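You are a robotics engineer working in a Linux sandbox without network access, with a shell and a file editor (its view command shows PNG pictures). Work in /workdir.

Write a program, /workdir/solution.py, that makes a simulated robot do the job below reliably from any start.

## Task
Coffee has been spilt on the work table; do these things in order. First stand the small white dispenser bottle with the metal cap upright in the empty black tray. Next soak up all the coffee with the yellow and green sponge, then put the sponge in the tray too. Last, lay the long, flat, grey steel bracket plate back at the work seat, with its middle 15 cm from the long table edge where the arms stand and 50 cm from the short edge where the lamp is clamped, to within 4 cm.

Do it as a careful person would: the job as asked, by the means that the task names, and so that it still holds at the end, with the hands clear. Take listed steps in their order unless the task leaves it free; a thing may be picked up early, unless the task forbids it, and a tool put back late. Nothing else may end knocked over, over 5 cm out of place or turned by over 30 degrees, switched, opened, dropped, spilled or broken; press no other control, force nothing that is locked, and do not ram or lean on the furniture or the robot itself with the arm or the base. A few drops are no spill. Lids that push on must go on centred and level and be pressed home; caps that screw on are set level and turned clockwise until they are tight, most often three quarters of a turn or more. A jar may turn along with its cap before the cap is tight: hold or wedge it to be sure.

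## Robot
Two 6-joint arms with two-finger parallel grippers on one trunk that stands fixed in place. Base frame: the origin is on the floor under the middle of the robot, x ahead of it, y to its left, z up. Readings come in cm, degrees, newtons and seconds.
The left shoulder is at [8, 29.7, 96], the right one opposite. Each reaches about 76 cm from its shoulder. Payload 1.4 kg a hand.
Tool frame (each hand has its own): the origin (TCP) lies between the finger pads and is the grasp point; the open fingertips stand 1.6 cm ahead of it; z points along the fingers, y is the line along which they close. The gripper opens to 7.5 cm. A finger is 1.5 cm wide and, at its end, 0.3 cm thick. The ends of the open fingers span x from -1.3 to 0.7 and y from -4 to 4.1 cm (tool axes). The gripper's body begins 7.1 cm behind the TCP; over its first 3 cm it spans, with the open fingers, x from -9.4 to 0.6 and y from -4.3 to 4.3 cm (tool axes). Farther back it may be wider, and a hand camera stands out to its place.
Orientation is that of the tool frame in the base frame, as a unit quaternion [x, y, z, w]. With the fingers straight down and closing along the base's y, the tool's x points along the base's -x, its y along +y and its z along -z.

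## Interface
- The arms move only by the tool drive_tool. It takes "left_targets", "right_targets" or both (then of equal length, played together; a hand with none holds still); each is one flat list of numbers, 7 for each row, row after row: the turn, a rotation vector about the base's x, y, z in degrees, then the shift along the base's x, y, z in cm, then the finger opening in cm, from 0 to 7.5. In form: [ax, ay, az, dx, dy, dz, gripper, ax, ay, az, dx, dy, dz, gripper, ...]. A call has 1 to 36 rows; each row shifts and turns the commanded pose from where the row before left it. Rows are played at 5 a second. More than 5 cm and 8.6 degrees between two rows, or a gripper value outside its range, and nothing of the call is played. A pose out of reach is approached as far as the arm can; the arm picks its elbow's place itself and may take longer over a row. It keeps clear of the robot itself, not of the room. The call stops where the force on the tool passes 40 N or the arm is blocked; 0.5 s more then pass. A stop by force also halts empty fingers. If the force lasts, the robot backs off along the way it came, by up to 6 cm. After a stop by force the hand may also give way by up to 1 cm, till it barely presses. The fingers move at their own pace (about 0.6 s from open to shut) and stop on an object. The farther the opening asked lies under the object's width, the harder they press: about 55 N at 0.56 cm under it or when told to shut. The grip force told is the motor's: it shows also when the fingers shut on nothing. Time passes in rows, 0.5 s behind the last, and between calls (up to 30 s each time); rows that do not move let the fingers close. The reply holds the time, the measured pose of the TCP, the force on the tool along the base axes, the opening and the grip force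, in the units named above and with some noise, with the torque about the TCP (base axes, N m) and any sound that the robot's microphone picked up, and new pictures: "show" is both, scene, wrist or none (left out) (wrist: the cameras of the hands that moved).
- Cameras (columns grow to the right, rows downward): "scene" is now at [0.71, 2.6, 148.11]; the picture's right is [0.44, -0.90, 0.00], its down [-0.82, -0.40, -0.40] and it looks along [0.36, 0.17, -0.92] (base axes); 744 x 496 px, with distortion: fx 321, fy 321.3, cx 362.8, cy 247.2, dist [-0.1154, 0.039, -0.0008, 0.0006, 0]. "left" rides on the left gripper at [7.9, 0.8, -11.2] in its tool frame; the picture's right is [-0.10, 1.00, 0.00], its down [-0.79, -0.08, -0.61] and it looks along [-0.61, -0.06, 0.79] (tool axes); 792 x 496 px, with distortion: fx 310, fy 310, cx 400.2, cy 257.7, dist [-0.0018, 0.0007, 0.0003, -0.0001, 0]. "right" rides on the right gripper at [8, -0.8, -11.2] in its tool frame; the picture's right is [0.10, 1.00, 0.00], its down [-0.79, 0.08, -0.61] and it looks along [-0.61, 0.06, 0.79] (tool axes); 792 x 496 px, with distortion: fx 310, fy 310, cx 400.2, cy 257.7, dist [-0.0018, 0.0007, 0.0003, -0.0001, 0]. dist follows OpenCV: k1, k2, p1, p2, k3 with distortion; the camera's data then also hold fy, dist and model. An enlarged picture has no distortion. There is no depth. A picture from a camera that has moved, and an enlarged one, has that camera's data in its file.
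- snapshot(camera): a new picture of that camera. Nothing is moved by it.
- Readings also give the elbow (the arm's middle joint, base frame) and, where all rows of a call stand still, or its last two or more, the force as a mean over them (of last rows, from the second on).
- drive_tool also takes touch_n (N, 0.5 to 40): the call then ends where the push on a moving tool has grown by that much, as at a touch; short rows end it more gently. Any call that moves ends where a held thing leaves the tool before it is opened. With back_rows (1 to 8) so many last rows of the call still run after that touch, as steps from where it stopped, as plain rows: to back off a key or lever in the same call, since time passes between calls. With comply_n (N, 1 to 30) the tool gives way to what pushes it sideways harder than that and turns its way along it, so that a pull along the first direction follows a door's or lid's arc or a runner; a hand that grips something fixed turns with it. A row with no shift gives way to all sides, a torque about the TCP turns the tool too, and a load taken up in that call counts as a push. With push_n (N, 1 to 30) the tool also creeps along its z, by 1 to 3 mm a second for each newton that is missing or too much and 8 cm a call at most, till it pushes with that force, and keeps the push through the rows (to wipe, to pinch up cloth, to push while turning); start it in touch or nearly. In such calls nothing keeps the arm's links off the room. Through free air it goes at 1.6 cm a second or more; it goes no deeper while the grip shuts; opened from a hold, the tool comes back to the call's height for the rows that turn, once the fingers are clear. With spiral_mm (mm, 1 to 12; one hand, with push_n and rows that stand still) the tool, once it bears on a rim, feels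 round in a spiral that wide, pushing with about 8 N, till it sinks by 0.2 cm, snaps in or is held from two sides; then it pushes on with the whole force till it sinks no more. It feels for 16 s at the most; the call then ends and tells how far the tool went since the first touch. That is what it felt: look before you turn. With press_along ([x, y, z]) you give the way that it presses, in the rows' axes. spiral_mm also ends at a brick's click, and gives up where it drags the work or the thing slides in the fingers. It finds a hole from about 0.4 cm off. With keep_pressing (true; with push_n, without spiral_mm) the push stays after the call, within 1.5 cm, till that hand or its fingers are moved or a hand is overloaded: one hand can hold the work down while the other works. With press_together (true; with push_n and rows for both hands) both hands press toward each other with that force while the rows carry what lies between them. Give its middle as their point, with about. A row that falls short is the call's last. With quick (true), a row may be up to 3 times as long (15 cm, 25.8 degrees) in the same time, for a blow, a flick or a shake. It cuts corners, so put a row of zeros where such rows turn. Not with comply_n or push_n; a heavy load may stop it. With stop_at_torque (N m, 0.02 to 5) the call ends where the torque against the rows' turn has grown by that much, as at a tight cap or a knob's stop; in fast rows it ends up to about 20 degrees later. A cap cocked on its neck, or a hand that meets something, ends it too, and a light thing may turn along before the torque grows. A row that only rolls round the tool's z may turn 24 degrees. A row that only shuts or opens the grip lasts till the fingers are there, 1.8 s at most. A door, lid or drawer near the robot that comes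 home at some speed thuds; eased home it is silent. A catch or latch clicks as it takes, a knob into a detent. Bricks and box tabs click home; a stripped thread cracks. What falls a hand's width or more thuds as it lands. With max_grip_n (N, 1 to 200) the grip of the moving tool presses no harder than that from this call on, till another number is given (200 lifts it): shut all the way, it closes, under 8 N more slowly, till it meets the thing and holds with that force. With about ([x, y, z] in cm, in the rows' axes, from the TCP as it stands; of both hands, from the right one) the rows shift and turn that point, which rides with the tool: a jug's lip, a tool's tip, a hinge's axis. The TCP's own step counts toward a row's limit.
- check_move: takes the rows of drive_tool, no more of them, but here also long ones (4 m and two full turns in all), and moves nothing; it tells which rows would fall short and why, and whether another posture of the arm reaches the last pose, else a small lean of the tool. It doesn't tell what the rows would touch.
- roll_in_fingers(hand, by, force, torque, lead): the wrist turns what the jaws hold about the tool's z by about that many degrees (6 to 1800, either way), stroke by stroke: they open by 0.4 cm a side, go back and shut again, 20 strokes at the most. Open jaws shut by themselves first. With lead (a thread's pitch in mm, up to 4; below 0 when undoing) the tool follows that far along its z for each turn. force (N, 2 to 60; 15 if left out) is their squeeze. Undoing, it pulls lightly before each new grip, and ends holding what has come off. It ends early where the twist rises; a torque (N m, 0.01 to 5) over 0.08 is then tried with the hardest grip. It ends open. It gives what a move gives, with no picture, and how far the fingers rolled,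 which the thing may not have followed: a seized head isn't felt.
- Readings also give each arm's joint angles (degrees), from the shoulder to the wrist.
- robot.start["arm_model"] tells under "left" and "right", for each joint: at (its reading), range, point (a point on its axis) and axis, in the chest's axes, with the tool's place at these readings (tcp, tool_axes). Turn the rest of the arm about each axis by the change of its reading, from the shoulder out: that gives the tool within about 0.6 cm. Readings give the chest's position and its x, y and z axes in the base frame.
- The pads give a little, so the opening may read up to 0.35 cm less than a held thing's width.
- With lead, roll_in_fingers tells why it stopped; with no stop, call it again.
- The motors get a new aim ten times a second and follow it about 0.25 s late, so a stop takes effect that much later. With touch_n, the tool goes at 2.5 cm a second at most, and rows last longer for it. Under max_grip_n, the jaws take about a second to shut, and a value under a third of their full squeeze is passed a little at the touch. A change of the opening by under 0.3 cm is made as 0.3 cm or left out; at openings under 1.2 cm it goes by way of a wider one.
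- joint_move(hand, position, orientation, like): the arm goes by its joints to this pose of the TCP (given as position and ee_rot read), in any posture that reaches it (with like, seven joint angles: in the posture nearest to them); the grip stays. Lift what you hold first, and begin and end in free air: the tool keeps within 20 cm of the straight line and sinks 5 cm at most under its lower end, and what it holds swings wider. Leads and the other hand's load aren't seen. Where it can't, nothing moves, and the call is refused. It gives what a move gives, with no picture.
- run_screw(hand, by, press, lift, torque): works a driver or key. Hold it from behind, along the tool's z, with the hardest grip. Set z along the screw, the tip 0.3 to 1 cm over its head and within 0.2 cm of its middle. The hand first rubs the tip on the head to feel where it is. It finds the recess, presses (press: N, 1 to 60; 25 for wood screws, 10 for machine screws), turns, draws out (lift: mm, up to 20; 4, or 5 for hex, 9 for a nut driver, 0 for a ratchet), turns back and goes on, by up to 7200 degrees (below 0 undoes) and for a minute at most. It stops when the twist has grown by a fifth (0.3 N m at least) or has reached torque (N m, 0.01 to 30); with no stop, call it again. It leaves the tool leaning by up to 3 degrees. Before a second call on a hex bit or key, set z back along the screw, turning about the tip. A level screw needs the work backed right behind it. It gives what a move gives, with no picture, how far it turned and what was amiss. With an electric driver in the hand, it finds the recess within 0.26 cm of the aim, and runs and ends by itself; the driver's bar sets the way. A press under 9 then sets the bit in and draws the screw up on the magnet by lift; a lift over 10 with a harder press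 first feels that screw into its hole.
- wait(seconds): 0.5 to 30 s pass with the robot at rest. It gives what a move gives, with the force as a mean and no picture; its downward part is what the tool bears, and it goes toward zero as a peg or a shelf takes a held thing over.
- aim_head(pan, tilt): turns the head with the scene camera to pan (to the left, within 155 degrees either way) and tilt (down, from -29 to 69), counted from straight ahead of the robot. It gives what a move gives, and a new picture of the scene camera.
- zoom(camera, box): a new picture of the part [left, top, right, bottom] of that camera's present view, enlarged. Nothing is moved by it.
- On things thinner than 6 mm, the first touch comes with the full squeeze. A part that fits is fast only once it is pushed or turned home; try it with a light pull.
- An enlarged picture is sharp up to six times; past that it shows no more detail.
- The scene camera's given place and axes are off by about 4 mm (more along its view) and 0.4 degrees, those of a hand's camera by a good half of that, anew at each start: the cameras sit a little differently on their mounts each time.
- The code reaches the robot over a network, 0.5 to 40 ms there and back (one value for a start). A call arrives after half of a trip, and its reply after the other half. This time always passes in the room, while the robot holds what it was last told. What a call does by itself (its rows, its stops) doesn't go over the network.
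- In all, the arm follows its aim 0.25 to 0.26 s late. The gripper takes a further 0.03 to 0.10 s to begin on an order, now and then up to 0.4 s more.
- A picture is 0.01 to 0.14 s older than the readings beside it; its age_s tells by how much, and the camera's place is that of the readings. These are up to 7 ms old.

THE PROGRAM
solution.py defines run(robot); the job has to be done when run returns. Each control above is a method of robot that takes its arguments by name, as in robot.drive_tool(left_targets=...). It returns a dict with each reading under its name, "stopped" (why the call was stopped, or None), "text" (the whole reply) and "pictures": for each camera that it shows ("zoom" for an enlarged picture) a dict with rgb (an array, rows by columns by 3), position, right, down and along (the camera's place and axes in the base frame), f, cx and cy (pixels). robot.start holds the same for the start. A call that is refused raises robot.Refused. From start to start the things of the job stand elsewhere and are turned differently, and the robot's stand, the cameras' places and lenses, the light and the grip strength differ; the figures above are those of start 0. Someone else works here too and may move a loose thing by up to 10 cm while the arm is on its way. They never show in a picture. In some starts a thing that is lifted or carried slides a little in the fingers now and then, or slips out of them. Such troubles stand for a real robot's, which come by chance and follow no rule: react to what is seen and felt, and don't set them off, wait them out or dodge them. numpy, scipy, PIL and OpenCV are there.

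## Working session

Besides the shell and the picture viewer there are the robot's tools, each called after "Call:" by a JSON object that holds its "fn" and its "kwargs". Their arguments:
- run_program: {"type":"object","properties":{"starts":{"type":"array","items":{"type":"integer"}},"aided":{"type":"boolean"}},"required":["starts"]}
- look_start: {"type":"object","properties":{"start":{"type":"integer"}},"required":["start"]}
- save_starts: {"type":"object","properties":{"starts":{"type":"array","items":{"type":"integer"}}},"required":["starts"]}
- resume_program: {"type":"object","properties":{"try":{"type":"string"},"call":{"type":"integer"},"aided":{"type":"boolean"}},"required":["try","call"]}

Start 0 reads:
time_s: 0.0
left_position: [30.33, 25.16, 99.76]
left_ee_rot: [-0.001, 1.0, -0.004, 0.001]
left_force: [0.1, 0.3, -0.7]
left_moment: [-0.02, 0.01, 0.02]
left_width: 7.51
left_gripper_force: 0.0
left_joint angles: [9.3, 4.1, 0.0, 96.4, 79.4, 89.6, 9.4]
left_elbow: [9.8, 29.41, 122.29]
right_position: [37.16, -45.43, 93.07]
right_ee_rot: [0.001, 1.0, 0.003, -0.011]
right_force: [0.7, 0.9, 0.2]
right_moment: [0.0, -0.02, 0.02]
right_width: 7.51
right_gripper_force: 0.0
right_joint angles: [-23.4, 27.5, 0.0, 81.8, 72.0, 90.1, -23.3]
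right_elbow: [19.0, -35.62, 119.39]
chest position: [0.0, -0.01, 96.01]
chest axes: [[1.0, -0.0002, 0.0], [0.0002, 1.0, 0.0], [0.0, 0.0, 1.0]]
head pan, tilt: [26.0, 66.7]
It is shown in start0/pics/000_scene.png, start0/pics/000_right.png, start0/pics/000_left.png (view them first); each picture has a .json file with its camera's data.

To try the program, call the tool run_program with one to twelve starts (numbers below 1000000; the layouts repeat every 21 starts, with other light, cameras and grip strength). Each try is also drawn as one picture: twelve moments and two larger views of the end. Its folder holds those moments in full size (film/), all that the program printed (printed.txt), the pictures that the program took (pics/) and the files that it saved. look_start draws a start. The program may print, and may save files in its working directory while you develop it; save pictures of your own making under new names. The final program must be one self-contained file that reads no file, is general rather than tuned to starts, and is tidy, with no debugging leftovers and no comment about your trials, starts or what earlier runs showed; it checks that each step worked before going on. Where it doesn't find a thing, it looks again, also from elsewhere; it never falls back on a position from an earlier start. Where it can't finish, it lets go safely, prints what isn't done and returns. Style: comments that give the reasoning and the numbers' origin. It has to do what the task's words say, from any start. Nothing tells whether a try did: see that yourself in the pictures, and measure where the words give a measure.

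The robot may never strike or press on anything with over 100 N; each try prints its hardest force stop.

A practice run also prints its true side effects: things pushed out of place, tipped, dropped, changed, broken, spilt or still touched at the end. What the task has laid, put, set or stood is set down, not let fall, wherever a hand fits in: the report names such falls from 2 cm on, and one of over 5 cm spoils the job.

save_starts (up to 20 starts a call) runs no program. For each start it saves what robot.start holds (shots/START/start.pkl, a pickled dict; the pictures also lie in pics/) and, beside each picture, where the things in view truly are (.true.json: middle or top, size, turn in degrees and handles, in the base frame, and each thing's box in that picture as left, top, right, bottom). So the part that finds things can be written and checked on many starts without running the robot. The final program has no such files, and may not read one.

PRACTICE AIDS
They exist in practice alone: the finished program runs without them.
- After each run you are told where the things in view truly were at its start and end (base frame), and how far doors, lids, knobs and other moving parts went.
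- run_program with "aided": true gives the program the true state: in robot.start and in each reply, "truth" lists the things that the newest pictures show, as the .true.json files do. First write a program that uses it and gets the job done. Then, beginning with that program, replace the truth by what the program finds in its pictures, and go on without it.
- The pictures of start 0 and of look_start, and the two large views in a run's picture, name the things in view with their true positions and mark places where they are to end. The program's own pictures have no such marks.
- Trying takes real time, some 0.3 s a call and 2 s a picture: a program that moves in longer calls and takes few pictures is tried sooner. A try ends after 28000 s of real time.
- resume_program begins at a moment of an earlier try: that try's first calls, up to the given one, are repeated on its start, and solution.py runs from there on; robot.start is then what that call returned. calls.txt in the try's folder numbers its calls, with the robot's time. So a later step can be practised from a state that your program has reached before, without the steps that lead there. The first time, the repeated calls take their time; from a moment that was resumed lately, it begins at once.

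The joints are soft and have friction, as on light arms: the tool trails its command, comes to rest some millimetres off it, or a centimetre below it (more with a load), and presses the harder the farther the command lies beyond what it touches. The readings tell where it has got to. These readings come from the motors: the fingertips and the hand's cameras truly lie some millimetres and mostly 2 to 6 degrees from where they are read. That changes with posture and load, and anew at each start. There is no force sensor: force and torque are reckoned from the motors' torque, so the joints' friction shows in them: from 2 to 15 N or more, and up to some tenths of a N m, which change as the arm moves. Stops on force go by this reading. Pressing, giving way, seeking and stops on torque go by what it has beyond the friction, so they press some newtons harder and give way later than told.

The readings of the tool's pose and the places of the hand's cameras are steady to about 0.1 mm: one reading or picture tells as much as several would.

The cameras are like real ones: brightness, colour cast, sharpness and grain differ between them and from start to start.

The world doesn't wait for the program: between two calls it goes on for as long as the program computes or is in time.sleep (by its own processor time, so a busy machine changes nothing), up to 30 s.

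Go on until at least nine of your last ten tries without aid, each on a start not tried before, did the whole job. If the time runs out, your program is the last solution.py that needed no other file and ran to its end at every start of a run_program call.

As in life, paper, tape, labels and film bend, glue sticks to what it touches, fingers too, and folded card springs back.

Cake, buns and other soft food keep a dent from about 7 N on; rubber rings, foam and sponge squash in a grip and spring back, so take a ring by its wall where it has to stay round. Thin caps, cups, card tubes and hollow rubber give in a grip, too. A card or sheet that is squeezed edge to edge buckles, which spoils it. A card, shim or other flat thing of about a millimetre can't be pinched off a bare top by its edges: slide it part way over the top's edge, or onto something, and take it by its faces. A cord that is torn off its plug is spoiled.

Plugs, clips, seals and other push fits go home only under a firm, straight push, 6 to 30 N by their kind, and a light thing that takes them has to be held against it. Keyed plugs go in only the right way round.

```bash
cd /workdir; ls -laR . | head -50; cat start0/pics/*.json; nproc; free -g; python3 -c "import cv2, scipy, numpy; print(cv2.__version__, scipy.__version__, numpy.__version__)"; pip list 2>/dev/null
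```

```text
.:
total 16
drwxr-xr-x  4 agent agent 4096 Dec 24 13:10 .
drwxr-xr-x 22 root  root  4096 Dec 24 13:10 ..
drwxr-xr-x  2 agent agent 4096 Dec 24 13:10 pics
drwxr-xr-x  3 agent agent 4096 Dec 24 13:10 start0

./pics:
total 8
drwxr-xr-x 2 agent agent 4096 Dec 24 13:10 .
drwxr-xr-x 4 agent agent 4096 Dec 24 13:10 ..

./start0:
total 12
drwxr-xr-x 3 agent agent 4096 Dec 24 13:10 .
drwxr-xr-x 4 agent agent 4096 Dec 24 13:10 ..
drwxr-xr-x 2 agent agent 4096 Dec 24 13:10 pics

./start0/pics:
total 1576
drwxr-xr-x 2 agent agent   4096 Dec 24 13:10 .
drwxr-xr-x 3 agent agent   4096 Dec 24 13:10 ..
-rw-r--r-- 1 agent agent    276 Jan  1  1970 000_left.json
-rw-r--r-- 1 agent agent 453559 Jan  1  1970 000_left.png
-rw-r--r-- 1 agent agent    274 Jan  1  1970 000_right.json
-rw-r--r-- 1 agent agent 547643 Jan  1  1970 000_right.png
-rw-r--r-- 1 agent agent    269 Jan  1  1970 000_scene.json
-rw-r--r-- 1 agent agent 588745 Jan  1  1970 000_scene.png
{"position": [22.37, 26.03, 110.87], "right": [0.0963, 0.9953, -0.0085], "down": [0.7865, -0.0709, 0.6135], "along": [0.6101, -0.0658, -0.7897], "f": 310.0, "cx": 400.2, "cy": 257.7, "fy": 310.0, "dist": [-0.0018, 0.0007, 0.0003, -0.0001, 0], "model": "radial", "age_s": 0.03}{"position": [29.52, -46.37, 104.48], "right": [-0.0954, 0.9954, 0.0081], "down": [0.8008, 0.072, 0.5946], "along": [0.5913, 0.0632, -0.804], "f": 310.0, "cx": 400.2, "cy": 257.7, "fy": 310.0, "dist": [-0.0018, 0.0007, 0.0003, -0.0001, 0], "model": "radial", "age_s": 0.026}{"position": [0.71, 2.6, 148.11], "right": [0.4389, -0.8985, 0.0], "down": [-0.825, -0.403, -0.3963], "along": [0.3561, 0.1739, -0.9181], "f": 321.0, "cx": 362.8, "cy": 247.2, "fy": 321.3, "dist": [-0.1154, 0.039, -0.0008, 0.0006, 0], "model": "radial", "age_s": 0.022}2
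               total        used        free      shared  buff/cache   available
Mem:               3           0           3           0           0           3
Swap:              0           0           0
4.12.0 1.16.1 2.3.5
```

View /workdir/start0/pics/000_scene.png

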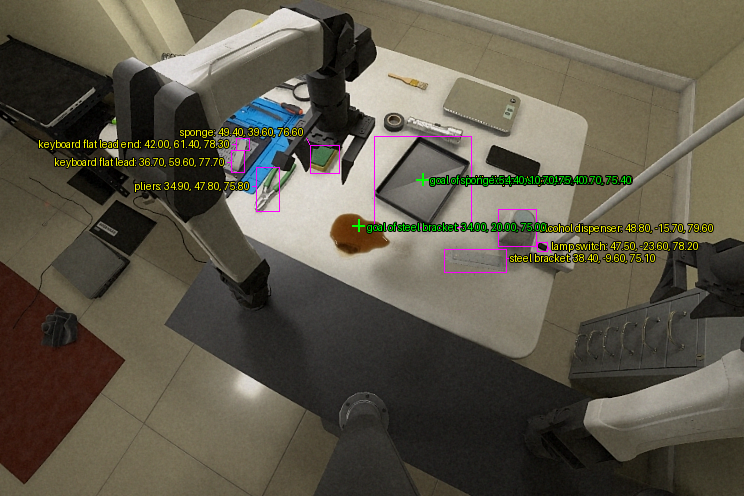

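View /workdir/start0/pics/000_right.png

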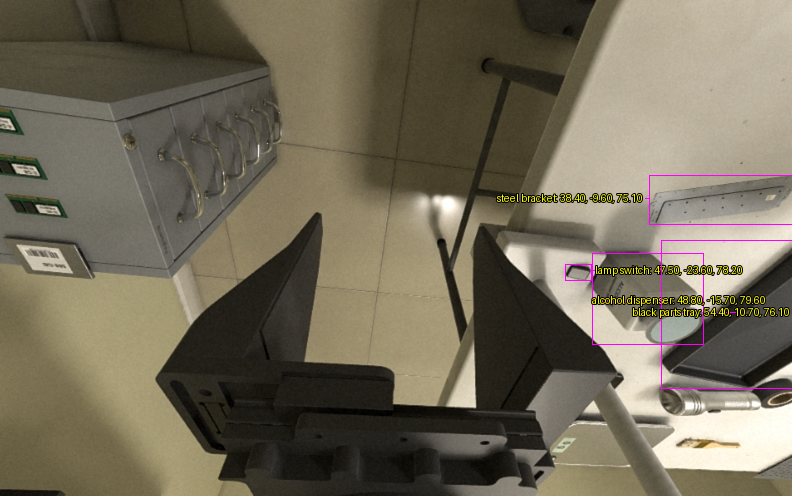

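View /workdir/start0/pics/000_left.png

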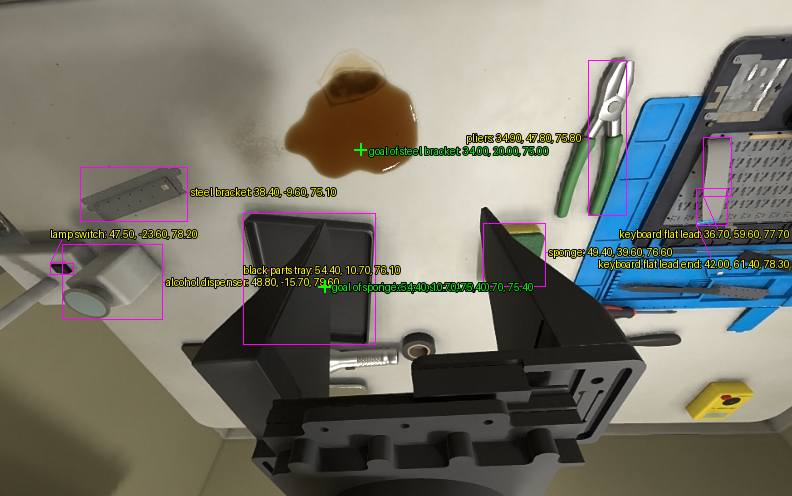

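Call:
{"fn": "save_starts", "kwargs": {"starts": [0,1,2,3,4,5,6,7,8,9,10,11,12,13,14,15,16,17,18,19]}}

```text
shots/0: start.pkl, pics/000_scene.true.json, pics/000_right.true.json, pics/000_left.true.json
shots/1: start.pkl, pics/000_scene.true.json, pics/000_right.true.json, pics/000_left.true.json
shots/2: start.pkl, pics/000_scene.true.json, pics/000_right.true.json, pics/000_left.true.json
shots/3: start.pkl, pics/000_scene.true.json, pics/000_right.true.json, pics/000_left.true.json
shots/4: start.pkl, pics/000_scene.true.json, pics/000_right.true.json, pics/000_left.true.json
shots/5: start.pkl, pics/000_scene.true.json, pics/000_right.true.json, pics/000_left.true.json
shots/6: start.pkl, pics/000_scene.true.json, pics/000_right.true.json, pics/000_left.true.json
shots/7: start.pkl, pics/000_scene.true.json, pics/000_right.true.json, pics/000_left.true.json
shots/8: start.pkl, pics/000_scene.true.json, pics/000_right.true.json, pics/000_left.true.json
shots/9: start.pkl, pics/000_scene.true.json, pics/000_right.true.json, pics/000_left.true.json
shots/10: start.pkl, pics/000_scene.true.json, pics/000_right.true.json, pics/000_left.true.json
shots/11: start.pkl, pics/000_scene.true.json, pics/000_right.true.json, pics/000_left.true.json
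shots/12: start.pkl, pics/000_scene.true.json, pics/000_right.true.json, pics/000_left.true.json
shots/13: start.pkl, pics/000_scene.true.json, pics/000_right.true.json, pics/000_left.true.json
shots/14: start.pkl, pics/000_scene.true.json, pics/000_right.true.json, pics/000_left.true.json
shots/15: start.pkl, pics/000_scene.true.json, pics/000_right.true.json, pics/000_left.true.json
shots/16: start.pkl, pics/000_scene.true.json, pics/000_right.true.json, pics/000_left.true.json
shots/17: start.pkl, pics/000_scene.true.json, pics/000_right.true.json, pics/000_left.true.json
shots/18: start.pkl, pics/000_scene.true.json, pics/000_right.true.json, pics/000_left.true.json
shots/19: start.pkl, pics/000_scene.true.json, pics/000_right.true.json, pics/000_left.true.json
```

Call:
{"fn": "save_starts", "kwargs": {"starts": [20,21,22,23,24,25,26,27,28,29,30,31,32,33,34,35,36,37,38,39]}}

```text
shots/20: start.pkl, pics/000_scene.true.json, pics/000_right.true.json, pics/000_left.true.json
shots/21: start.pkl, pics/000_scene.true.json, pics/000_right.true.json, pics/000_left.true.json
shots/22: start.pkl, pics/000_scene.true.json, pics/000_right.true.json, pics/000_left.true.json
shots/23: start.pkl, pics/000_scene.true.json, pics/000_right.true.json, pics/000_left.true.json
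shots/24: start.pkl, pics/000_scene.true.json, pics/000_right.true.json, pics/000_left.true.json
shots/25: start.pkl, pics/000_scene.true.json, pics/000_right.true.json, pics/000_left.true.json
shots/26: start.pkl, pics/000_scene.true.json, pics/000_right.true.json, pics/000_left.true.json
shots/27: start.pkl, pics/000_scene.true.json, pics/000_right.true.json, pics/000_left.true.json
shots/28: start.pkl, pics/000_scene.true.json, pics/000_right.true.json, pics/000_left.true.json
shots/29: start.pkl, pics/000_scene.true.json, pics/000_right.true.json, pics/000_left.true.json
shots/30: start.pkl, pics/000_scene.true.json, pics/000_right.true.json, pics/000_left.true.json
shots/31: start.pkl, pics/000_scene.true.json, pics/000_right.true.json, pics/000_left.true.json
shots/32: start.pkl, pics/000_scene.true.json, pics/000_right.true.json, pics/000_left.true.json
shots/33: start.pkl, pics/000_scene.true.json, pics/000_right.true.json, pics/000_left.true.json
shots/34: start.pkl, pics/000_scene.true.json, pics/000_right.true.json, pics/000_left.true.json
shots/35: start.pkl, pics/000_scene.true.json, pics/000_right.true.json, pics/000_left.true.json
shots/36: start.pkl, pics/000_scene.true.json, pics/000_right.true.json, pics/000_left.true.json
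shots/37: start.pkl, pics/000_scene.true.json, pics/000_right.true.json, pics/000_left.true.json
shots/38: start.pkl, pics/000_scene.true.json, pics/000_right.true.json, pics/000_left.true.json
shots/39: start.pkl, pics/000_scene.true.json, pics/000_right.true.json, pics/000_left.true.json
```

```bash
cd /workdir; ls -R shots/0; cat shots/0/pics/000_scene.true.json; echo; python3 -c "
import pickle
d=pickle.load(open('shots/0/start.pkl','rb'))
for k,v in d.items():
    if k=='pictures':
        for c,p in v.items(): print(c,{a:(b if a!='rgb' else b.shape) for a,b in p.items()})
    else: print(k,':',v)
"
```

```text
shots/0:
pics
start.pkl

shots/0/pics:
000_left.json
000_left.png
000_left.true.json
000_right.json
000_right.png
000_right.true.json
000_scene.json
000_scene.png
000_scene.true.json
{"time_s": 0.0, "things": [{"name": "alcohol dispenser", "centre": [48.8, -15.7, 79.6], "size": [5.6, 5.6, 9.2], "yaw": 11.0, "tilt": 0, "foot_top_z": [75.0, 84.2], "box": [498, 209, 536, 246]}, {"name": "parts tray", "top": [54.4, 10.7, 75.4], "size": [22.4, 15.4], "yaw": -8.0}, {"name": "sponge", "centre": [49.4, 39.6, 76.6], "corners": [[53.9, 36.7, 76.7], [53.8, 42.7, 75.3], [44.9, 42.5, 75.3], [45.0, 36.5, 75.3]], "top_z": 78.2, "box": [310, 145, 339, 173]}, {"name": "steel bracket", "centre": [38.4, -9.6, 75.1], "size": [4.0, 15.4, 0.3], "yaw": -165.0, "tilt": 0, "foot_top_z": [75.0, 75.3], "box": [444, 249, 506, 272]}, {"name": "stained table front", "top": [30.0, 17.0, 75.0], "size": [28.0, 18.0], "yaw": -90.0}, {"name": "lamp switch", "centre": [47.5, -23.6, 78.2], "handles": [[47.5, -23.6, 78.6]], "moves": "turns", "axis": [1.0, 0.0, 0.0], "pivot": [47.5, -23.5, 78.0], "now": 12.0, "shut_open": [-12.0, 12.0], "box": [537, 242, 547, 251]}, {"name": "pliers", "centre":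 [34.9, 47.8, 75.8], "size": [17.3, 4.0, 1.6], "yaw": -178.0, "tilt": 1, "foot_top_z": [74.8, 76.7], "handles": [[39.0, 47.1, 75.7]], "box": [256, 167, 279, 211]}, {"name": "black parts tray", "centre": [54.4, 10.7, 76.1], "size": [24.0, 17.0, 2.2], "yaw": -8.0, "tilt": 0, "foot_top_z": [75.0, 77.2], "box": [374, 136, 471, 227]}, {"name": "keyboard flat lead", "centre": [36.7, 59.6, 77.7], "moves": "turns", "axis": [-0.02, -1.0, 0.0], "pivot": [34.3, 60.1, 75.8], "now": -0.1, "shut_open": [-25.0, 150.0], "box": [231, 150, 244, 172]}, {"name": "keyboard flat lead end", "centre": [42.0, 61.4, 78.3], "moves": "turns", "axis": [0.42, -0.91, 0.0], "pivot": [39.4, 60.2, 78.6], "now": -0.0, "shut_open": [-25.0, 150.0], "box": [236, 138, 249, 150]}]}
stopped : None
text : time_s: 0.0
left_position: [30.33, 25.16, 99.76]
left_ee_rot: [-0.001, 1.0, -0.004, 0.001]
left_force: [0.1, 0.3, -0.7]
left_moment: [-0.02, 0.01, 0.02]
left_width: 7.51
left_gripper_force: 0.0
left_joint angles: [9.3, 4.1, 0.0, 96.4, 79.4, 89.6, 9.4]
left_elbow: [9.8, 29.41, 122.29]
right_position: [37.16, -45.43, 93.07]
right_ee_rot: [0.001, 1.0, 0.003, -0.011]
right_force: [0.7, 0.9, 0.2]
right_moment: [0.0, -0.02, 0.02]
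right_width: 7.51
right_gripper_force: 0.0
right_joint angles: [-23.4, 27.5, 0.0, 81.8, 72.0, 90.1, -23.3]
right_elbow: [19.0, -35.62, 119.39]
chest position: [0.0, -0.01, 96.01]
chest axes: [[1.0, -0.0002, 0.0], [0.0002, 1.0, 0.0], [0.0, 0.0, 1.0]]
head pan, tilt: [26.0, 66.7]
time_s : 0.0
left_position : [30.33, 25.16, 99.76]
left_ee_rot : [-0.001, 1.0, -0.004, 0.001]
left_force : [0.1, 0.3, -0.7]
left_moment : [-0.02, 0.01, 0.02]
left_width : 7.51
left_gripper_force : 0.0
left_joint angles : [9.3, 4.1, 0.0, 96.4, 79.4, 89.6, 9.4]
left_elbow : [9.8, 29.41, 122.29]
right_position : [37.16, -45.43, 93.07]
right_ee_rot : [0.001, 1.0, 0.003, -0.011]
right_force : [0.7, 0.9, 0.2]
right_moment : [0.0, -0.02, 0.02]
right_width : 7.51
right_gripper_force : 0.0
right_joint angles : [-23.4, 27.5, 0.0, 81.8, 72.0, 90.1, -23.3]
right_elbow : [19.0, -35.62, 119.39]
chest position : [0.0, -0.01, 96.01]
chest axes : [[1.0, -0.0002, 0.0], [0.0002, 1.0, 0.0], [0.0, 0.0, 1.0]]
head pan, tilt : [26.0, 66.7]
scene {'position': array([  0.71,   2.6 , 148.11]), 'right': array([ 0.4389, -0.8985,  0.    ]), 'down': array([-0.825 , -0.403 , -0.3963]), 'along': array([ 0.3561,  0.1739, -0.9181]), 'f': 321.0, 'cx': 362.8, 'cy': 247.2, 'fy': 321.3, 'dist': array([-0.1154,  0.039 , -0.0008,  0.0006,  0.    ]), 'model': 'radial', 'age_s': 0.022, 'rgb': (496, 744, 3)}
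right {'position': array([ 29.52, -46.37, 104.48]), 'right': array([-0.0954,  0.9954,  0.0081]), 'down': array([0.8008, 0.072 , 0.5946]), 'along': array([ 0.5913,  0.0632, -0.804 ]), 'f': 310.0, 'cx': 400.2, 'cy': 257.7, 'fy': 310.0, 'dist': array([-0.0018,  0.0007,  0.0003, -0.0001,  0.    ]), 'model': 'radial', 'age_s': 0.026, 'rgb': (496, 792, 3)}
left {'position': array([ 22.37,  26.03, 110.87]), 'right': array([ 0.0963,  0.9953, -0.0085]), 'down': array([ 0.7865, -0.0709,  0.6135]), 'along': array([ 0.6101, -0.0658, -0.7897]), 'f': 310.0, 'cx': 400.2, 'cy': 257.7, 'fy': 310.0, 'dist': array([-0.0018,  0.0007,  0.0003, -0.0001,  0.    ]), 'model': 'radial', 'age_s': 0.03, 'rgb': (496, 792, 3)}
arm_model : {'left': {'at': [9.28, 4.08, 0.0, 96.37, 79.38, 89.56, 9.36], 'range': [[-148.0, 173.0], [-88.0, 118.0], [0.0, 0.0], [2.0, 175.0], [-88.0, 88.0], [2.0, 178.0], [-118.0, 118.0]], 'point': [[6.0, 30.0, -4.09], [7.97, 29.68, 0.0], [7.97, 29.68, 0.0], [9.83, 29.37, 26.33], [34.68, 25.31, 27.79], [38.6, 24.68, 20.4], [34.71, 25.28, 16.86]], 'axis': [[0.0, 0.0, -1.0], [0.1612, 0.9869, 0.0], [0.0, 0.0, 0.0], [0.1612, 0.9869, 0.0], [0.1612, 0.9869, 0.0], [0.9869, -0.1612, 0.0029], [-0.0016, 0.0081, 1.0]], 'slides': [False, False, False, False, False, False, False], 'tcp': [30.33, 25.17, 3.75], 'tool_axes': [[-1.0, -0.0015, -0.0016], [-0.0015, 1.0, -0.0081], [0.0016, -0.0081, -1.0]]}, 'right': {'at': [-23.4, 27.52, 0.0, 81.79, 71.99, 90.15, -23.32], 'range': [[-148.0, 173.0], [-88.0, 118.0], [0.0, 0.0], [2.0, 175.0], [-88.0, 88.0], [2.0, 178.0], [-118.0, 118.0]], 'point': [[6.0, -30.0, -4.09], [7.84, -30.79, 0.0], [7.84, -30.79, 0.0], [19.03, -35.64, 23.41], [42.07, -45.61, 20.98], [45.54, -47.11, 13.49], [41.84, -45.52, 10.05]], 'axis': [[0.0, 0.0, 1.0], [0.3971, 0.9178, 0.0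], [0.0, 0.0, 0.0], [0.3971, 0.9178, 0.0], [0.3971, 0.9178, 0.0], [-0.9175, 0.397, 0.0226], [-0.0218, 0.0066, -0.9997]], 'slides': [False, False, False, False, False, False, False], 'tcp': [37.16, -45.43, -2.95], 'tool_axes': [[-0.9998, 0.0013, 0.0218], [0.0015, 1.0, 0.0066], [-0.0218, 0.0066, -0.9997]]}}
```

View /workdir/shots/0/pics/000_scene.png

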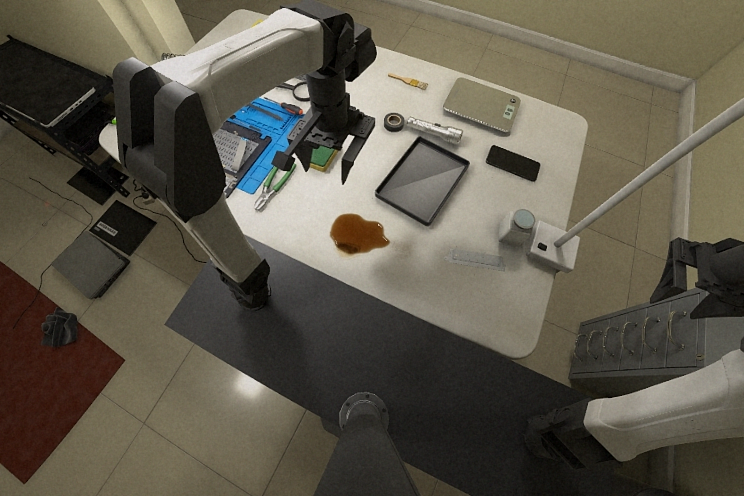

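```bash
cd /workdir; mkdir -p v; python3 -c "
import pickle, json, cv2, numpy as np
for s in range(40):
    d=pickle.load(open(f'shots/{s}/start.pkl','rb'))
    T={}
    for c in ['scene','left','right']:
        for t in json.load(open(f'shots/{s}/pics/000_{c}.true.json'))['things']: T[t['name']]=t
    def g(n,k='centre'):
        t=T.get(n)
        if not t: return None
        return t.get(k), t.get('yaw'), t.get('size')
    print(s,'disp',g('alcohol dispenser'),'tray',g('black parts tray'),'\n   sp',g('sponge')[0],'br',g('steel bracket'),'stain',g('stained table front','top'),'sw',g('lamp switch')[0], '\n   ',d['left_position'],d['right_position'],d['head pan, tilt'],d['pictures']['scene']['position'], [n for n in T if n not in ('alcohol dispenser','black parts tray','sponge','steel bracket','stained table front','lamp switch','parts tray','keyboard flat lead','keyboard flat lead end')])
for k in range(0,24,6):
    ims=[]
    for s in range(k,k+6):
        im=cv2.imread(f'shots/{s}/pics/000_scene.png'); cv2.putText(im,str(s),(10,480),0,1,(0,255,255),2); ims.append(im)
    cv2.imwrite(f'v/m{k}.png',np.vstack([np.hstack(ims[i:i+2]) for i in (0,2,4)]))
"
```

```text
0 disp ([48.8, -15.7, 79.6], 11.0, [5.6, 5.6, 9.2]) tray ([54.4, 10.7, 76.1], -8.0, [24.0, 17.0, 2.2]) 
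   sp [49.4, 39.6, 76.6] br ([38.4, -9.6, 75.1], -165.0, [4.0, 15.4, 0.3]) stain ([30.0, 17.0, 75.0], -90.0, [28.0, 18.0]) sw [47.5, -23.6, 78.2] 
    [30.33, 25.16, 99.76] [37.16, -45.43, 93.07] [26.0, 66.7] [  0.71   2.6  148.11] ['pliers']
1 disp ([50.0, -9.2, 79.6], 43.0, [5.6, 5.6, 9.2]) tray ([51.0, 15.8, 76.1], 100.0, [24.0, 17.0, 2.2]) 
   sp [56.6, 38.0, 76.6] br ([30.9, -11.2, 75.1], 73.0, [4.0, 15.4, 0.3]) stain ([30.0, 12.0, 75.0], -90.0, [28.0, 18.0]) sw [47.5, -28.6, 78.2] 
    [27.31, 18.91, 101.71] [37.64, -45.0, 94.29] [4.8, 68.8] [  1.02   0.47 147.91] ['pliers']
2 disp ([55.2, -21.6, 79.6], -63.0, [5.6, 5.6, 9.2]) tray ([52.6, -1.6, 76.1], 180.0, [24.0, 17.0, 2.2]) 
   sp [51.4, 20.8, 76.6] br ([34.1, -16.6, 75.1], 104.0, [4.0, 15.4, 0.3]) stain ([30.0, 12.0, 75.0], -90.0, [28.0, 18.0]) sw [47.5, -28.6, 78.2] 
    [35.38, 17.65, 93.9] [33.54, -52.05, 94.56] [13.3, 57.4] [  2.23   1.61 149.15] ['pliers', 'insulating tape']
3 disp ([36.6, -26.4, 79.6], -77.0, [5.6, 5.6, 9.2]) tray ([50.0, 2.2, 76.1], -90.0, [24.0, 17.0, 2.2]) 
   sp [44.0, 28.2, 76.6] br ([29.9, -7.2, 75.1], 62.0, [4.0, 15.4, 0.3]) stain ([25.0, 17.0, 75.0], -90.0, [28.0, 18.0]) sw [42.5, -23.6, 78.2] 
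    [29.18, 16.11, 99.86] [31.84, -9.84, 93.89] [-12.6, 68.8] [  0.9   -1.23 147.91] ['torch', 'pliers', 'mobile phone', 'insulating tape']
4 disp ([54.6, -15.0, 79.6], -48.0, [5.6, 5.6, 9.2]) tray ([52.8, 4.5, 76.1], 85.0, [24.0, 17.0, 2.2]) 
   sp [41.6, 28.2, 76.6] br ([33.8, -9.2, 75.1], 15.0, [4.0, 15.4, 0.3]) stain ([35.0, 12.0, 75.0], -90.0, [28.0, 18.0]) sw [52.5, -28.6, 78.2] 
    [34.42, 19.39, 93.84] [28.29, -43.63, 97.25] [21.0, 65.6] [  1.04   2.17 148.23] ['pliers', 'insulating tape']
5 disp ([54.7, -24.9, 79.6], -117.0, [5.6, 5.6, 9.2]) tray ([44.3, -3.4, 76.1], -159.0, [24.0, 17.0, 2.2]) 
   sp [54.0, 23.7, 76.6] br ([27.4, -22.0, 75.1], -89.0, [4.0, 15.4, 0.3]) stain ([25.0, 12.0, 75.0], -90.0, [28.0, 18.0]) sw [42.5, -28.6, 78.2] 
    [35.28, 17.95, 93.92] [32.83, -52.66, 94.05] [20.5, 64.3] [  1.22   2.17 148.37] ['pliers', 'insulating tape', 'torch', 'small screwdriver']
6 disp ([40.4, -23.2, 79.6], -179.0, [5.6, 5.6, 9.2]) tray ([58.2, -8.3, 76.1], 88.0, [24.0, 17.0, 2.2]) 
   sp [60.4, 19.9, 76.6] br ([36.6, -11.4, 75.1], -145.0, [4.0, 15.4, 0.3]) stain ([30.0, 7.0, 75.0], -90.0, [28.0, 18.0]) sw [47.5, -33.6, 78.2] 
    [25.8, 9.24, 99.97] [31.67, -53.65, 94.15] [3.0, 67.8] [  1.16   0.3  148.  ] ['pliers']
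7 disp ([46.9, -26.9, 79.6], 6.0, [5.6, 5.6, 9.2]) tray ([53.7, -4.5, 76.1], 97.0, [24.0, 17.0, 2.2]) 
   sp [38.8, 18.5, 76.6] br ([36.5, -6.0, 75.1], -148.0, [4.0, 15.4, 0.3]) stain ([25.0, 7.0, 75.0], -90.0, [28.0, 18.0]) sw [42.5, -33.6, 78.2] 
    [31.64, 10.42, 93.97] [25.62, -46.29, 99.89] [-13.2, 68.8] [  0.89  -1.28 147.91] ['pliers', 'insulating tape', 'torch']
8 disp ([55.7, -11.8, 79.6], 86.0, [5.6, 5.6, 9.2]) tray ([50.4, 10.8, 76.1], 103.0, [24.0, 17.0, 2.2]) 
   sp [41.2, 32.9, 76.6] br ([28.8, -14.4, 75.1], -31.0, [4.0, 15.4, 0.3]) stain ([30.0, 12.0, 75.0], -90.0, [28.0, 18.0]) sw [47.5, -28.6, 78.2] 
    [33.49, 20.75, 97.39] [29.02, -42.32, 98.87] [-8.8, 63.1] [  1.69  -0.98 148.5 ] ['pliers', 'insulating tape', 'torch']
9 disp ([43.4, -15.9, 79.6], -83.0, [5.6, 5.6, 9.2]) tray ([58.8, 6.5, 76.1], 174.0, [24.0, 17.0, 2.2]) 
   sp [46.5, 26.5, 76.6] br ([28.0, -0.5, 75.1], -1.0, [4.0, 15.4, 0.3]) stain ([35.0, 12.0, 75.0], -90.0, [28.0, 18.0]) sw [52.5, -28.6, 78.2] 
    [31.82, 23.51, 102.21] [36.01, -47.35, 93.9] [8.9, 63.7] [  1.6    0.98 148.43] ['pliers']
10 disp ([49.3, -22.3, 79.6], -166.0, [5.6, 5.6, 9.2]) tray ([52.1, 12.0, 76.1], -106.0, [24.0, 17.0, 2.2]) 
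   sp [48.4, 32.9, 76.6] br ([35.4, -15.2, 75.1], -137.0, [4.0, 15.4, 0.3]) stain ([30.0, 12.0, 75.0], -90.0, [28.0, 18.0]) sw [47.5, -28.6, 78.2] 
    [31.75, 23.31, 102.52] [28.41, -43.56, 96.86] [3.7, 68.8] [  1.02   0.36 147.91] ['pliers']
11 disp ([62.9, -16.0, 79.6], -73.0, [5.6, 5.6, 9.2]) tray ([57.8, 12.1, 76.1], 76.0, [24.0, 17.0, 2.2]) 
   sp [62.0, 34.2, 76.6] br ([47.6, -7.9, 75.1], -74.0, [4.0, 15.4, 0.3]) stain ([35.0, 12.0, 75.0], -90.0, [28.0, 18.0]) sw [52.5, -28.6, 78.2] 
    [28.28, 17.61, 99.71] [28.63, -42.96, 100.9] [18.3, 61.9] [  1.58   2.03 148.63] ['pliers']
12 disp ([56.9, -20.5, 79.6], -22.0, [5.6, 5.6, 9.2]) tray ([56.9, 4.2, 76.1], 88.0, [24.0, 17.0, 2.2]) 
   sp [43.2, 32.1, 76.6] br ([26.0, -12.4, 75.1], -95.0, [4.0, 15.4, 0.3]) stain ([30.0, 12.0, 75.0], -90.0, [28.0, 18.0]) sw [47.5, -28.5, 78.2] 
    [32.44, 22.71, 93.8] [31.1, -31.82, 97.11] [-0.2, 57.7] [2.3400e+00 2.0000e-02 1.4912e+02] ['pliers']
13 disp ([47.5, -6.4, 79.6], -119.0, [5.6, 5.6, 9.2]) tray ([49.7, 12.6, 76.1], 92.0, [24.0, 17.0, 2.2]) 
   sp [57.4, 32.4, 76.6] br ([28.3, -3.2, 75.1], 107.0, [4.0, 15.4, 0.3]) stain ([30.0, 12.0, 75.0], -90.0, [28.0, 18.0]) sw [47.5, -28.6, 78.2] 
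    [32.46, 30.47, 97.22] [29.78, -40.88, 98.54] [-2.1, 58.8] [  2.25  -0.25 148.98] ['pliers', 'small screwdriver', 'big flat screwdriver', 'insulating tape', 'tweezers arm', 'laptop top case', 'steel tweezers']
14 disp ([61.6, -21.3, 79.6], -95.0, [5.6, 5.6, 9.2]) tray ([61.8, 14.4, 76.1], -85.0, [24.0, 17.0, 2.2]) 
   sp [55.1, 38.1, 76.6] br ([29.7, -23.3, 75.1], 115.0, [4.0, 15.4, 0.3]) stain ([30.0, 12.0, 75.0], -90.0, [28.0, 18.0]) sw [47.5, -28.6, 78.2] 
    [28.36, 17.71, 102.02] [28.29, -43.11, 97.11] [8.2, 55.4] [  2.57   1.04 149.41] ['pliers']
15 disp ([43.3, -13.1, 79.6], 13.0, [5.6, 5.6, 9.2]) tray ([50.3, 7.4, 76.1], -2.0, [24.0, 17.0, 2.2]) 
   sp [37.1, 36.3, 76.6] br ([26.6, -16.8, 75.1], -174.0, [4.0, 15.4, 0.3]) stain ([30.0, 17.0, 75.0], -90.0, [28.0, 18.0]) sw [47.5, -23.6, 78.2] 
    [30.5, 24.67, 96.88] [29.38, -41.47, 98.83] [3.8, 67.8] [  1.15   0.39 148.  ] ['pliers', 'insulating tape']
16 disp ([39.9, -14.1, 79.6], 167.0, [5.6, 5.6, 9.2]) tray ([53.4, 4.0, 76.1], -90.0, [24.0, 17.0, 2.2]) 
   sp [33.8, 30.9, 76.6] br ([29.1, -26.0, 75.1], 35.0, [4.0, 15.4, 0.3]) stain ([25.0, 12.0, 75.0], -90.0, [28.0, 18.0]) sw [42.5, -28.5, 78.2] 
    [28.61, 17.1, 98.48] [34.69, -49.48, 93.96] [-0.7, 68.8] [ 1.040e+00 -7.000e-02  1.479e+02] ['pliers']
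17 disp ([51.8, -10.1, 79.6], -178.0, [5.6, 5.6, 9.2]) tray ([52.0, 7.3, 76.1], 171.0, [24.0, 17.0, 2.2]) 
   sp [41.1, 32.1, 76.6] br ([27.7, -0.5, 75.1], -38.0, [4.0, 15.4, 0.3]) stain ([30.0, 17.0, 75.0], -90.0, [28.0, 18.0]) sw [47.5, -23.6, 78.2] 
    [32.01, 27.02, 102.46] [29.76, -40.83, 97.77] [20.4, 60.0] [  1.71   2.33 148.84] ['pliers']
18 disp ([39.0, -1.0, 79.6], 175.0, [5.6, 5.6, 9.2]) tray ([51.7, 15.1, 76.1], -168.0, [24.0, 17.0, 2.2]) 
   sp [49.4, 36.7, 76.6] br ([25.4, 1.0, 75.1], -132.0, [4.0, 15.4, 0.3]) stain ([30.0, 17.0, 75.0], -90.0, [28.0, 18.0]) sw [47.5, -23.6, 78.2] 
    [36.99, 41.82, 93.92] [38.96, -41.6, 93.83] [0.9, 68.8] [1.030e+00 8.000e-02 1.479e+02] ['pliers', 'small screwdriver', 'tweezers arm', 'big flat screwdriver', 'steel tweezers', 'steel pry tool', 'laptop top case']
19 disp ([52.4, -16.8, 79.6], -47.0, [5.6, 5.6, 9.2]) tray ([58.7, 1.6, 76.1], 93.0, [24.0, 17.0, 2.2]) 
   sp [57.8, 24.9, 76.6] br ([29.7, -17.2, 75.1], 21.0, [4.0, 15.4, 0.3]) stain ([35.0, 17.0, 75.0], -90.0, [28.0, 18.0]) sw [52.5, -23.6, 78.2] 
    [35.02, 18.43, 93.86] [34.94, -49.46, 94.23] [21.5, 56.6] [  2.02   2.6  149.26] ['pliers', 'insulating tape']
20 disp ([66.3, -8.3, 79.6], -18.0, [5.6, 5.6, 9.2]) tray ([61.1, 13.9, 76.1], 1.0, [24.0, 17.0, 2.2]) 
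   sp [39.7, 33.5, 76.6] br ([35.3, -12.6, 75.1], 128.0, [4.0, 15.4, 0.3]) stain ([35.0, 17.0, 75.0], -90.0, [28.0, 18.0]) sw [52.5, -23.6, 78.2] 
    [35.74, 24.2, 93.89] [36.97, -45.7, 93.68] [-2.6, 62.7] [  1.8   -0.29 148.53] ['pliers', 'insulating tape']
21 disp ([48.8, -15.7, 79.6], 11.0, [5.6, 5.6, 9.2]) tray ([54.4, 10.7, 76.1], -8.0, [24.0, 17.0, 2.2]) 
   sp [49.4, 39.6, 76.6] br ([38.4, -9.6, 75.1], -165.0, [4.0, 15.4, 0.3]) stain ([30.0, 17.0, 75.0], -90.0, [28.0, 18.0]) sw [47.5, -23.6, 78.2] 
    [28.3, 17.51, 99.91] [37.13, -45.2, 93.71] [14.1, 61.6] [  1.74   1.59 148.66] ['pliers']
22 disp ([50.0, -9.2, 79.6], 43.0, [5.6, 5.6, 9.2]) tray ([51.0, 15.8, 76.1], 100.0, [24.0, 17.0, 2.2]) 
   sp [56.6, 38.0, 76.6] br ([30.9, -11.2, 75.1], 73.0, [4.0, 15.4, 0.3]) stain ([30.0, 12.0, 75.0], -90.0, [28.0, 18.0]) sw [47.5, -28.5, 78.2] 
    [35.38, 31.6, 96.02] [37.76, -45.38, 94.48] [17.1, 68.8] [  0.79   1.66 147.91] ['pliers', 'small screwdriver', 'insulating tape', 'tweezers arm', 'big flat screwdriver', 'steel tweezers', 'steel pry tool']
23 disp ([55.2, -21.6, 79.6], -63.0, [5.6, 5.6, 9.2]) tray ([52.6, -1.6, 76.1], 180.0, [24.0, 17.0, 2.2]) 
   sp [51.4, 20.8, 76.6] br ([34.1, -16.6, 75.1], 104.0, [4.0, 15.4, 0.3]) stain ([30.0, 12.0, 75.0], -90.0, [28.0, 18.0]) sw [47.5, -28.6, 78.2] 
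    [35.51, 17.17, 93.87] [26.57, -45.65, 100.76] [11.7, 65.2] [  1.37   1.23 148.26] ['pliers', 'insulating tape']
24 disp ([36.6, -26.4, 79.6], -77.0, [5.6, 5.6, 9.2]) tray ([50.0, 2.2, 76.1], -90.0, [24.0, 17.0, 2.2]) 
   sp [44.0, 28.2, 76.6] br ([29.9, -7.2, 75.1], 62.0, [4.0, 15.4, 0.3]) stain ([25.0, 17.0, 75.0], -90.0, [28.0, 18.0]) sw [42.5, -23.6, 78.2] 
    [32.51, 22.54, 98.2] [25.67, -8.94, 101.3] [9.8, 66.8] [  1.2    1.01 148.11] ['pliers', 'insulating tape']
25 disp ([54.6, -15.0, 79.6], -48.0, [5.6, 5.6, 9.2]) tray ([52.8, 4.5, 76.1], 85.0, [24.0, 17.0, 2.2]) 
   sp [41.6, 28.2, 76.6] br ([33.8, -9.2, 75.1], 15.0, [4.0, 15.4, 0.3]) stain ([35.0, 12.0, 75.0], -90.0, [28.0, 18.0]) sw [52.5, -28.6, 78.2] 
    [31.72, 23.39, 98.52] [28.1, -43.33, 95.88] [-2.2, 57.0] [  2.46  -0.27 149.21] ['pliers']
26 disp ([54.7, -24.9, 79.6], -117.0, [5.6, 5.6, 9.2]) tray ([44.3, -3.4, 76.1], -159.0, [24.0, 17.0, 2.2]) 
   sp [54.0, 23.7, 76.6] br ([27.4, -22.0, 75.1], -89.0, [4.0, 15.4, 0.3]) stain ([25.0, 12.0, 75.0], -90.0, [28.0, 18.0]) sw [42.5, -28.6, 78.2] 
    [34.81, 18.78, 93.84] [26.23, -46.19, 100.64] [5.1, 68.8] [  1.01   0.49 147.9 ] ['pliers', 'insulating tape', 'torch', 'small screwdriver']
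27 disp ([40.4, -23.2, 79.6], -179.0, [5.6, 5.6, 9.2]) tray ([58.2, -8.3, 76.1], 88.0, [24.0, 17.0, 2.2]) 
   sp [60.4, 19.9, 76.6] br ([36.6, -11.4, 75.1], -145.0, [4.0, 15.4, 0.3]) stain ([30.0, 7.0, 75.0], -90.0, [28.0, 18.0]) sw [47.5, -33.6, 78.2] 
    [26.1, 7.91, 99.66] [35.83, -16.31, 93.91] [-14.8, 63.5] [  1.5   -1.61 148.45] ['pliers', 'torch', 'mobile phone']
28 disp ([46.9, -26.9, 79.6], 6.0, [5.6, 5.6, 9.2]) tray ([53.7, -4.5, 76.1], 97.0, [24.0, 17.0, 2.2]) 
   sp [38.8, 18.5, 76.6] br ([36.5, -6.0, 75.1], -148.0, [4.0, 15.4, 0.3]) stain ([25.0, 7.0, 75.0], -90.0, [28.0, 18.0]) sw [42.5, -33.6, 78.2] 
    [30.68, 13.12, 97.52] [36.98, -13.66, 93.88] [-17.0, 65.8] [  1.16  -1.76 148.2 ] ['pliers', 'torch', 'mobile phone', 'insulating tape']
29 disp ([55.7, -11.8, 79.6], 86.0, [5.6, 5.6, 9.2]) tray ([50.4, 10.8, 76.1], 103.0, [24.0, 17.0, 2.2]) 
   sp [41.2, 32.9, 76.6] br ([28.8, -14.4, 75.1], -31.0, [4.0, 15.4, 0.3]) stain ([30.0, 12.0, 75.0], -90.0, [28.0, 18.0]) sw [47.5, -28.6, 78.2] 
    [32.15, 22.73, 101.16] [36.08, -46.77, 93.12] [6.0, 60.8] [  1.99   0.69 148.75] ['pliers']
30 disp ([43.4, -15.9, 79.6], -83.0, [5.6, 5.6, 9.2]) tray ([58.8, 6.5, 76.1], 174.0, [24.0, 17.0, 2.2]) 
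   sp [46.5, 26.5, 76.6] br ([28.0, -0.5, 75.1], -1.0, [4.0, 15.4, 0.3]) stain ([35.0, 12.0, 75.0], -90.0, [28.0, 18.0]) sw [52.5, -28.6, 78.2] 
    [32.8, 21.86, 97.08] [28.82, -42.62, 98.9] [-3.0, 55.7] [  2.6   -0.38 149.37] ['pliers']
31 disp ([49.3, -22.3, 79.6], -166.0, [5.6, 5.6, 9.2]) tray ([52.1, 12.0, 76.1], -106.0, [24.0, 17.0, 2.2]) 
   sp [48.4, 32.9, 76.6] br ([35.4, -15.2, 75.1], -137.0, [4.0, 15.4, 0.3]) stain ([30.0, 12.0, 75.0], -90.0, [28.0, 18.0]) sw [47.5, -28.6, 78.2] 
    [32.76, 22.2, 97.61] [32.3, -8.52, 93.89] [17.8, 62.0] [  1.58   1.98 148.61] ['pliers', 'insulating tape', 'mobile phone']
32 disp ([62.9, -16.0, 79.6], -73.0, [5.6, 5.6, 9.2]) tray ([57.8, 12.1, 76.1], 76.0, [24.0, 17.0, 2.2]) 
   sp [62.0, 34.2, 76.6] br ([47.6, -7.9, 75.1], -74.0, [4.0, 15.4, 0.3]) stain ([35.0, 12.0, 75.0], -90.0, [28.0, 18.0]) sw [52.5, -28.6, 78.2] 
    [34.43, 24.31, 96.75] [28.42, -42.84, 95.92] [10.3, 57.6] [  2.29   1.26 149.14] ['pliers']
33 disp ([56.9, -20.5, 79.6], -22.0, [5.6, 5.6, 9.2]) tray ([56.9, 4.2, 76.1], 88.0, [24.0, 17.0, 2.2]) 
   sp [43.2, 32.1, 76.6] br ([26.0, -12.4, 75.1], -95.0, [4.0, 15.4, 0.3]) stain ([30.0, 12.0, 75.0], -90.0, [28.0, 18.0]) sw [47.5, -28.6, 78.2] 
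    [35.92, 16.54, 93.9] [35.15, -48.98, 93.86] [17.4, 65.2] [  1.22   1.82 148.27] ['pliers', 'insulating tape']
34 disp ([47.5, -6.4, 79.6], -119.0, [5.6, 5.6, 9.2]) tray ([49.7, 12.6, 76.1], 92.0, [24.0, 17.0, 2.2]) 
   sp [57.4, 32.4, 76.6] br ([28.3, -3.2, 75.1], 107.0, [4.0, 15.4, 0.3]) stain ([30.0, 12.0, 75.0], -90.0, [28.0, 18.0]) sw [47.5, -28.6, 78.2] 
    [30.49, 25.15, 93.78] [29.78, -40.85, 99.33] [11.5, 65.7] [  1.32   1.2  148.22] ['pliers', 'insulating tape', 'small screwdriver']
35 disp ([61.6, -21.3, 79.6], -95.0, [5.6, 5.6, 9.2]) tray ([61.8, 14.4, 76.1], -84.0, [24.0, 17.0, 2.2]) 
   sp [55.1, 38.1, 76.6] br ([29.7, -23.3, 75.1], 115.0, [4.0, 15.4, 0.3]) stain ([30.0, 12.0, 75.0], -90.0, [28.0, 18.0]) sw [47.5, -28.5, 78.2] 
    [33.74, 20.58, 97.37] [35.47, -48.2, 93.98] [-7.5, 67.3] [  1.18  -0.77 148.06] ['pliers']
36 disp ([43.3, -13.1, 79.6], 13.0, [5.6, 5.6, 9.2]) tray ([50.3, 7.4, 76.1], -2.0, [24.0, 17.0, 2.2]) 
   sp [37.1, 36.3, 76.6] br ([26.6, -16.8, 75.1], -174.0, [4.0, 15.4, 0.3]) stain ([30.0, 17.0, 75.0], -90.0, [28.0, 18.0]) sw [47.5, -23.6, 78.2] 
    [28.36, 17.11, 98.68] [37.1, -45.93, 93.96] [6.9, 63.2] [  1.69   0.76 148.48] ['pliers']
37 disp ([39.9, -14.1, 79.6], 167.0, [5.6, 5.6, 9.2]) tray ([53.4, 4.0, 76.1], -90.0, [24.0, 17.0, 2.2]) 
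   sp [33.8, 30.9, 76.6] br ([29.1, -26.0, 75.1], 35.0, [4.0, 15.4, 0.3]) stain ([25.0, 12.0, 75.0], -90.0, [28.0, 18.0]) sw [42.5, -28.6, 78.2] 
    [33.97, 19.69, 97.63] [31.01, -11.53, 93.82] [3.6, 56.9] [  2.46   0.45 149.22] ['pliers', 'insulating tape', 'mobile phone', 'torch']
38 disp ([51.8, -10.1, 79.6], -178.0, [5.6, 5.6, 9.2]) tray ([52.0, 7.3, 76.1], 171.0, [24.0, 17.0, 2.2]) 
   sp [41.1, 32.1, 76.6] br ([27.7, -0.5, 75.1], -38.0, [4.0, 15.4, 0.3]) stain ([30.0, 17.0, 75.0], -90.0, [28.0, 18.0]) sw [47.5, -23.6, 78.2] 
    [30.82, 24.67, 101.4] [37.39, -44.94, 93.73] [19.3, 65.9] [  1.08   1.98 148.2 ] ['pliers']
39 disp ([39.0, -1.0, 79.6], 175.0, [5.6, 5.6, 9.2]) tray ([51.7, 15.1, 76.1], -168.0, [24.0, 17.0, 2.2]) 
   sp [49.4, 36.7, 76.6] br ([25.4, 1.0, 75.1], -132.0, [4.0, 15.4, 0.3]) stain ([30.0, 17.0, 75.0], -90.0, [28.0, 18.0]) sw [47.5, -23.6, 78.2] 
    [35.52, 29.8, 93.85] [39.0, -41.6, 94.18] [3.9, 56.5] [  2.5    0.48 149.27] ['pliers', 'insulating tape', 'torch', 'small screwdriver']
```

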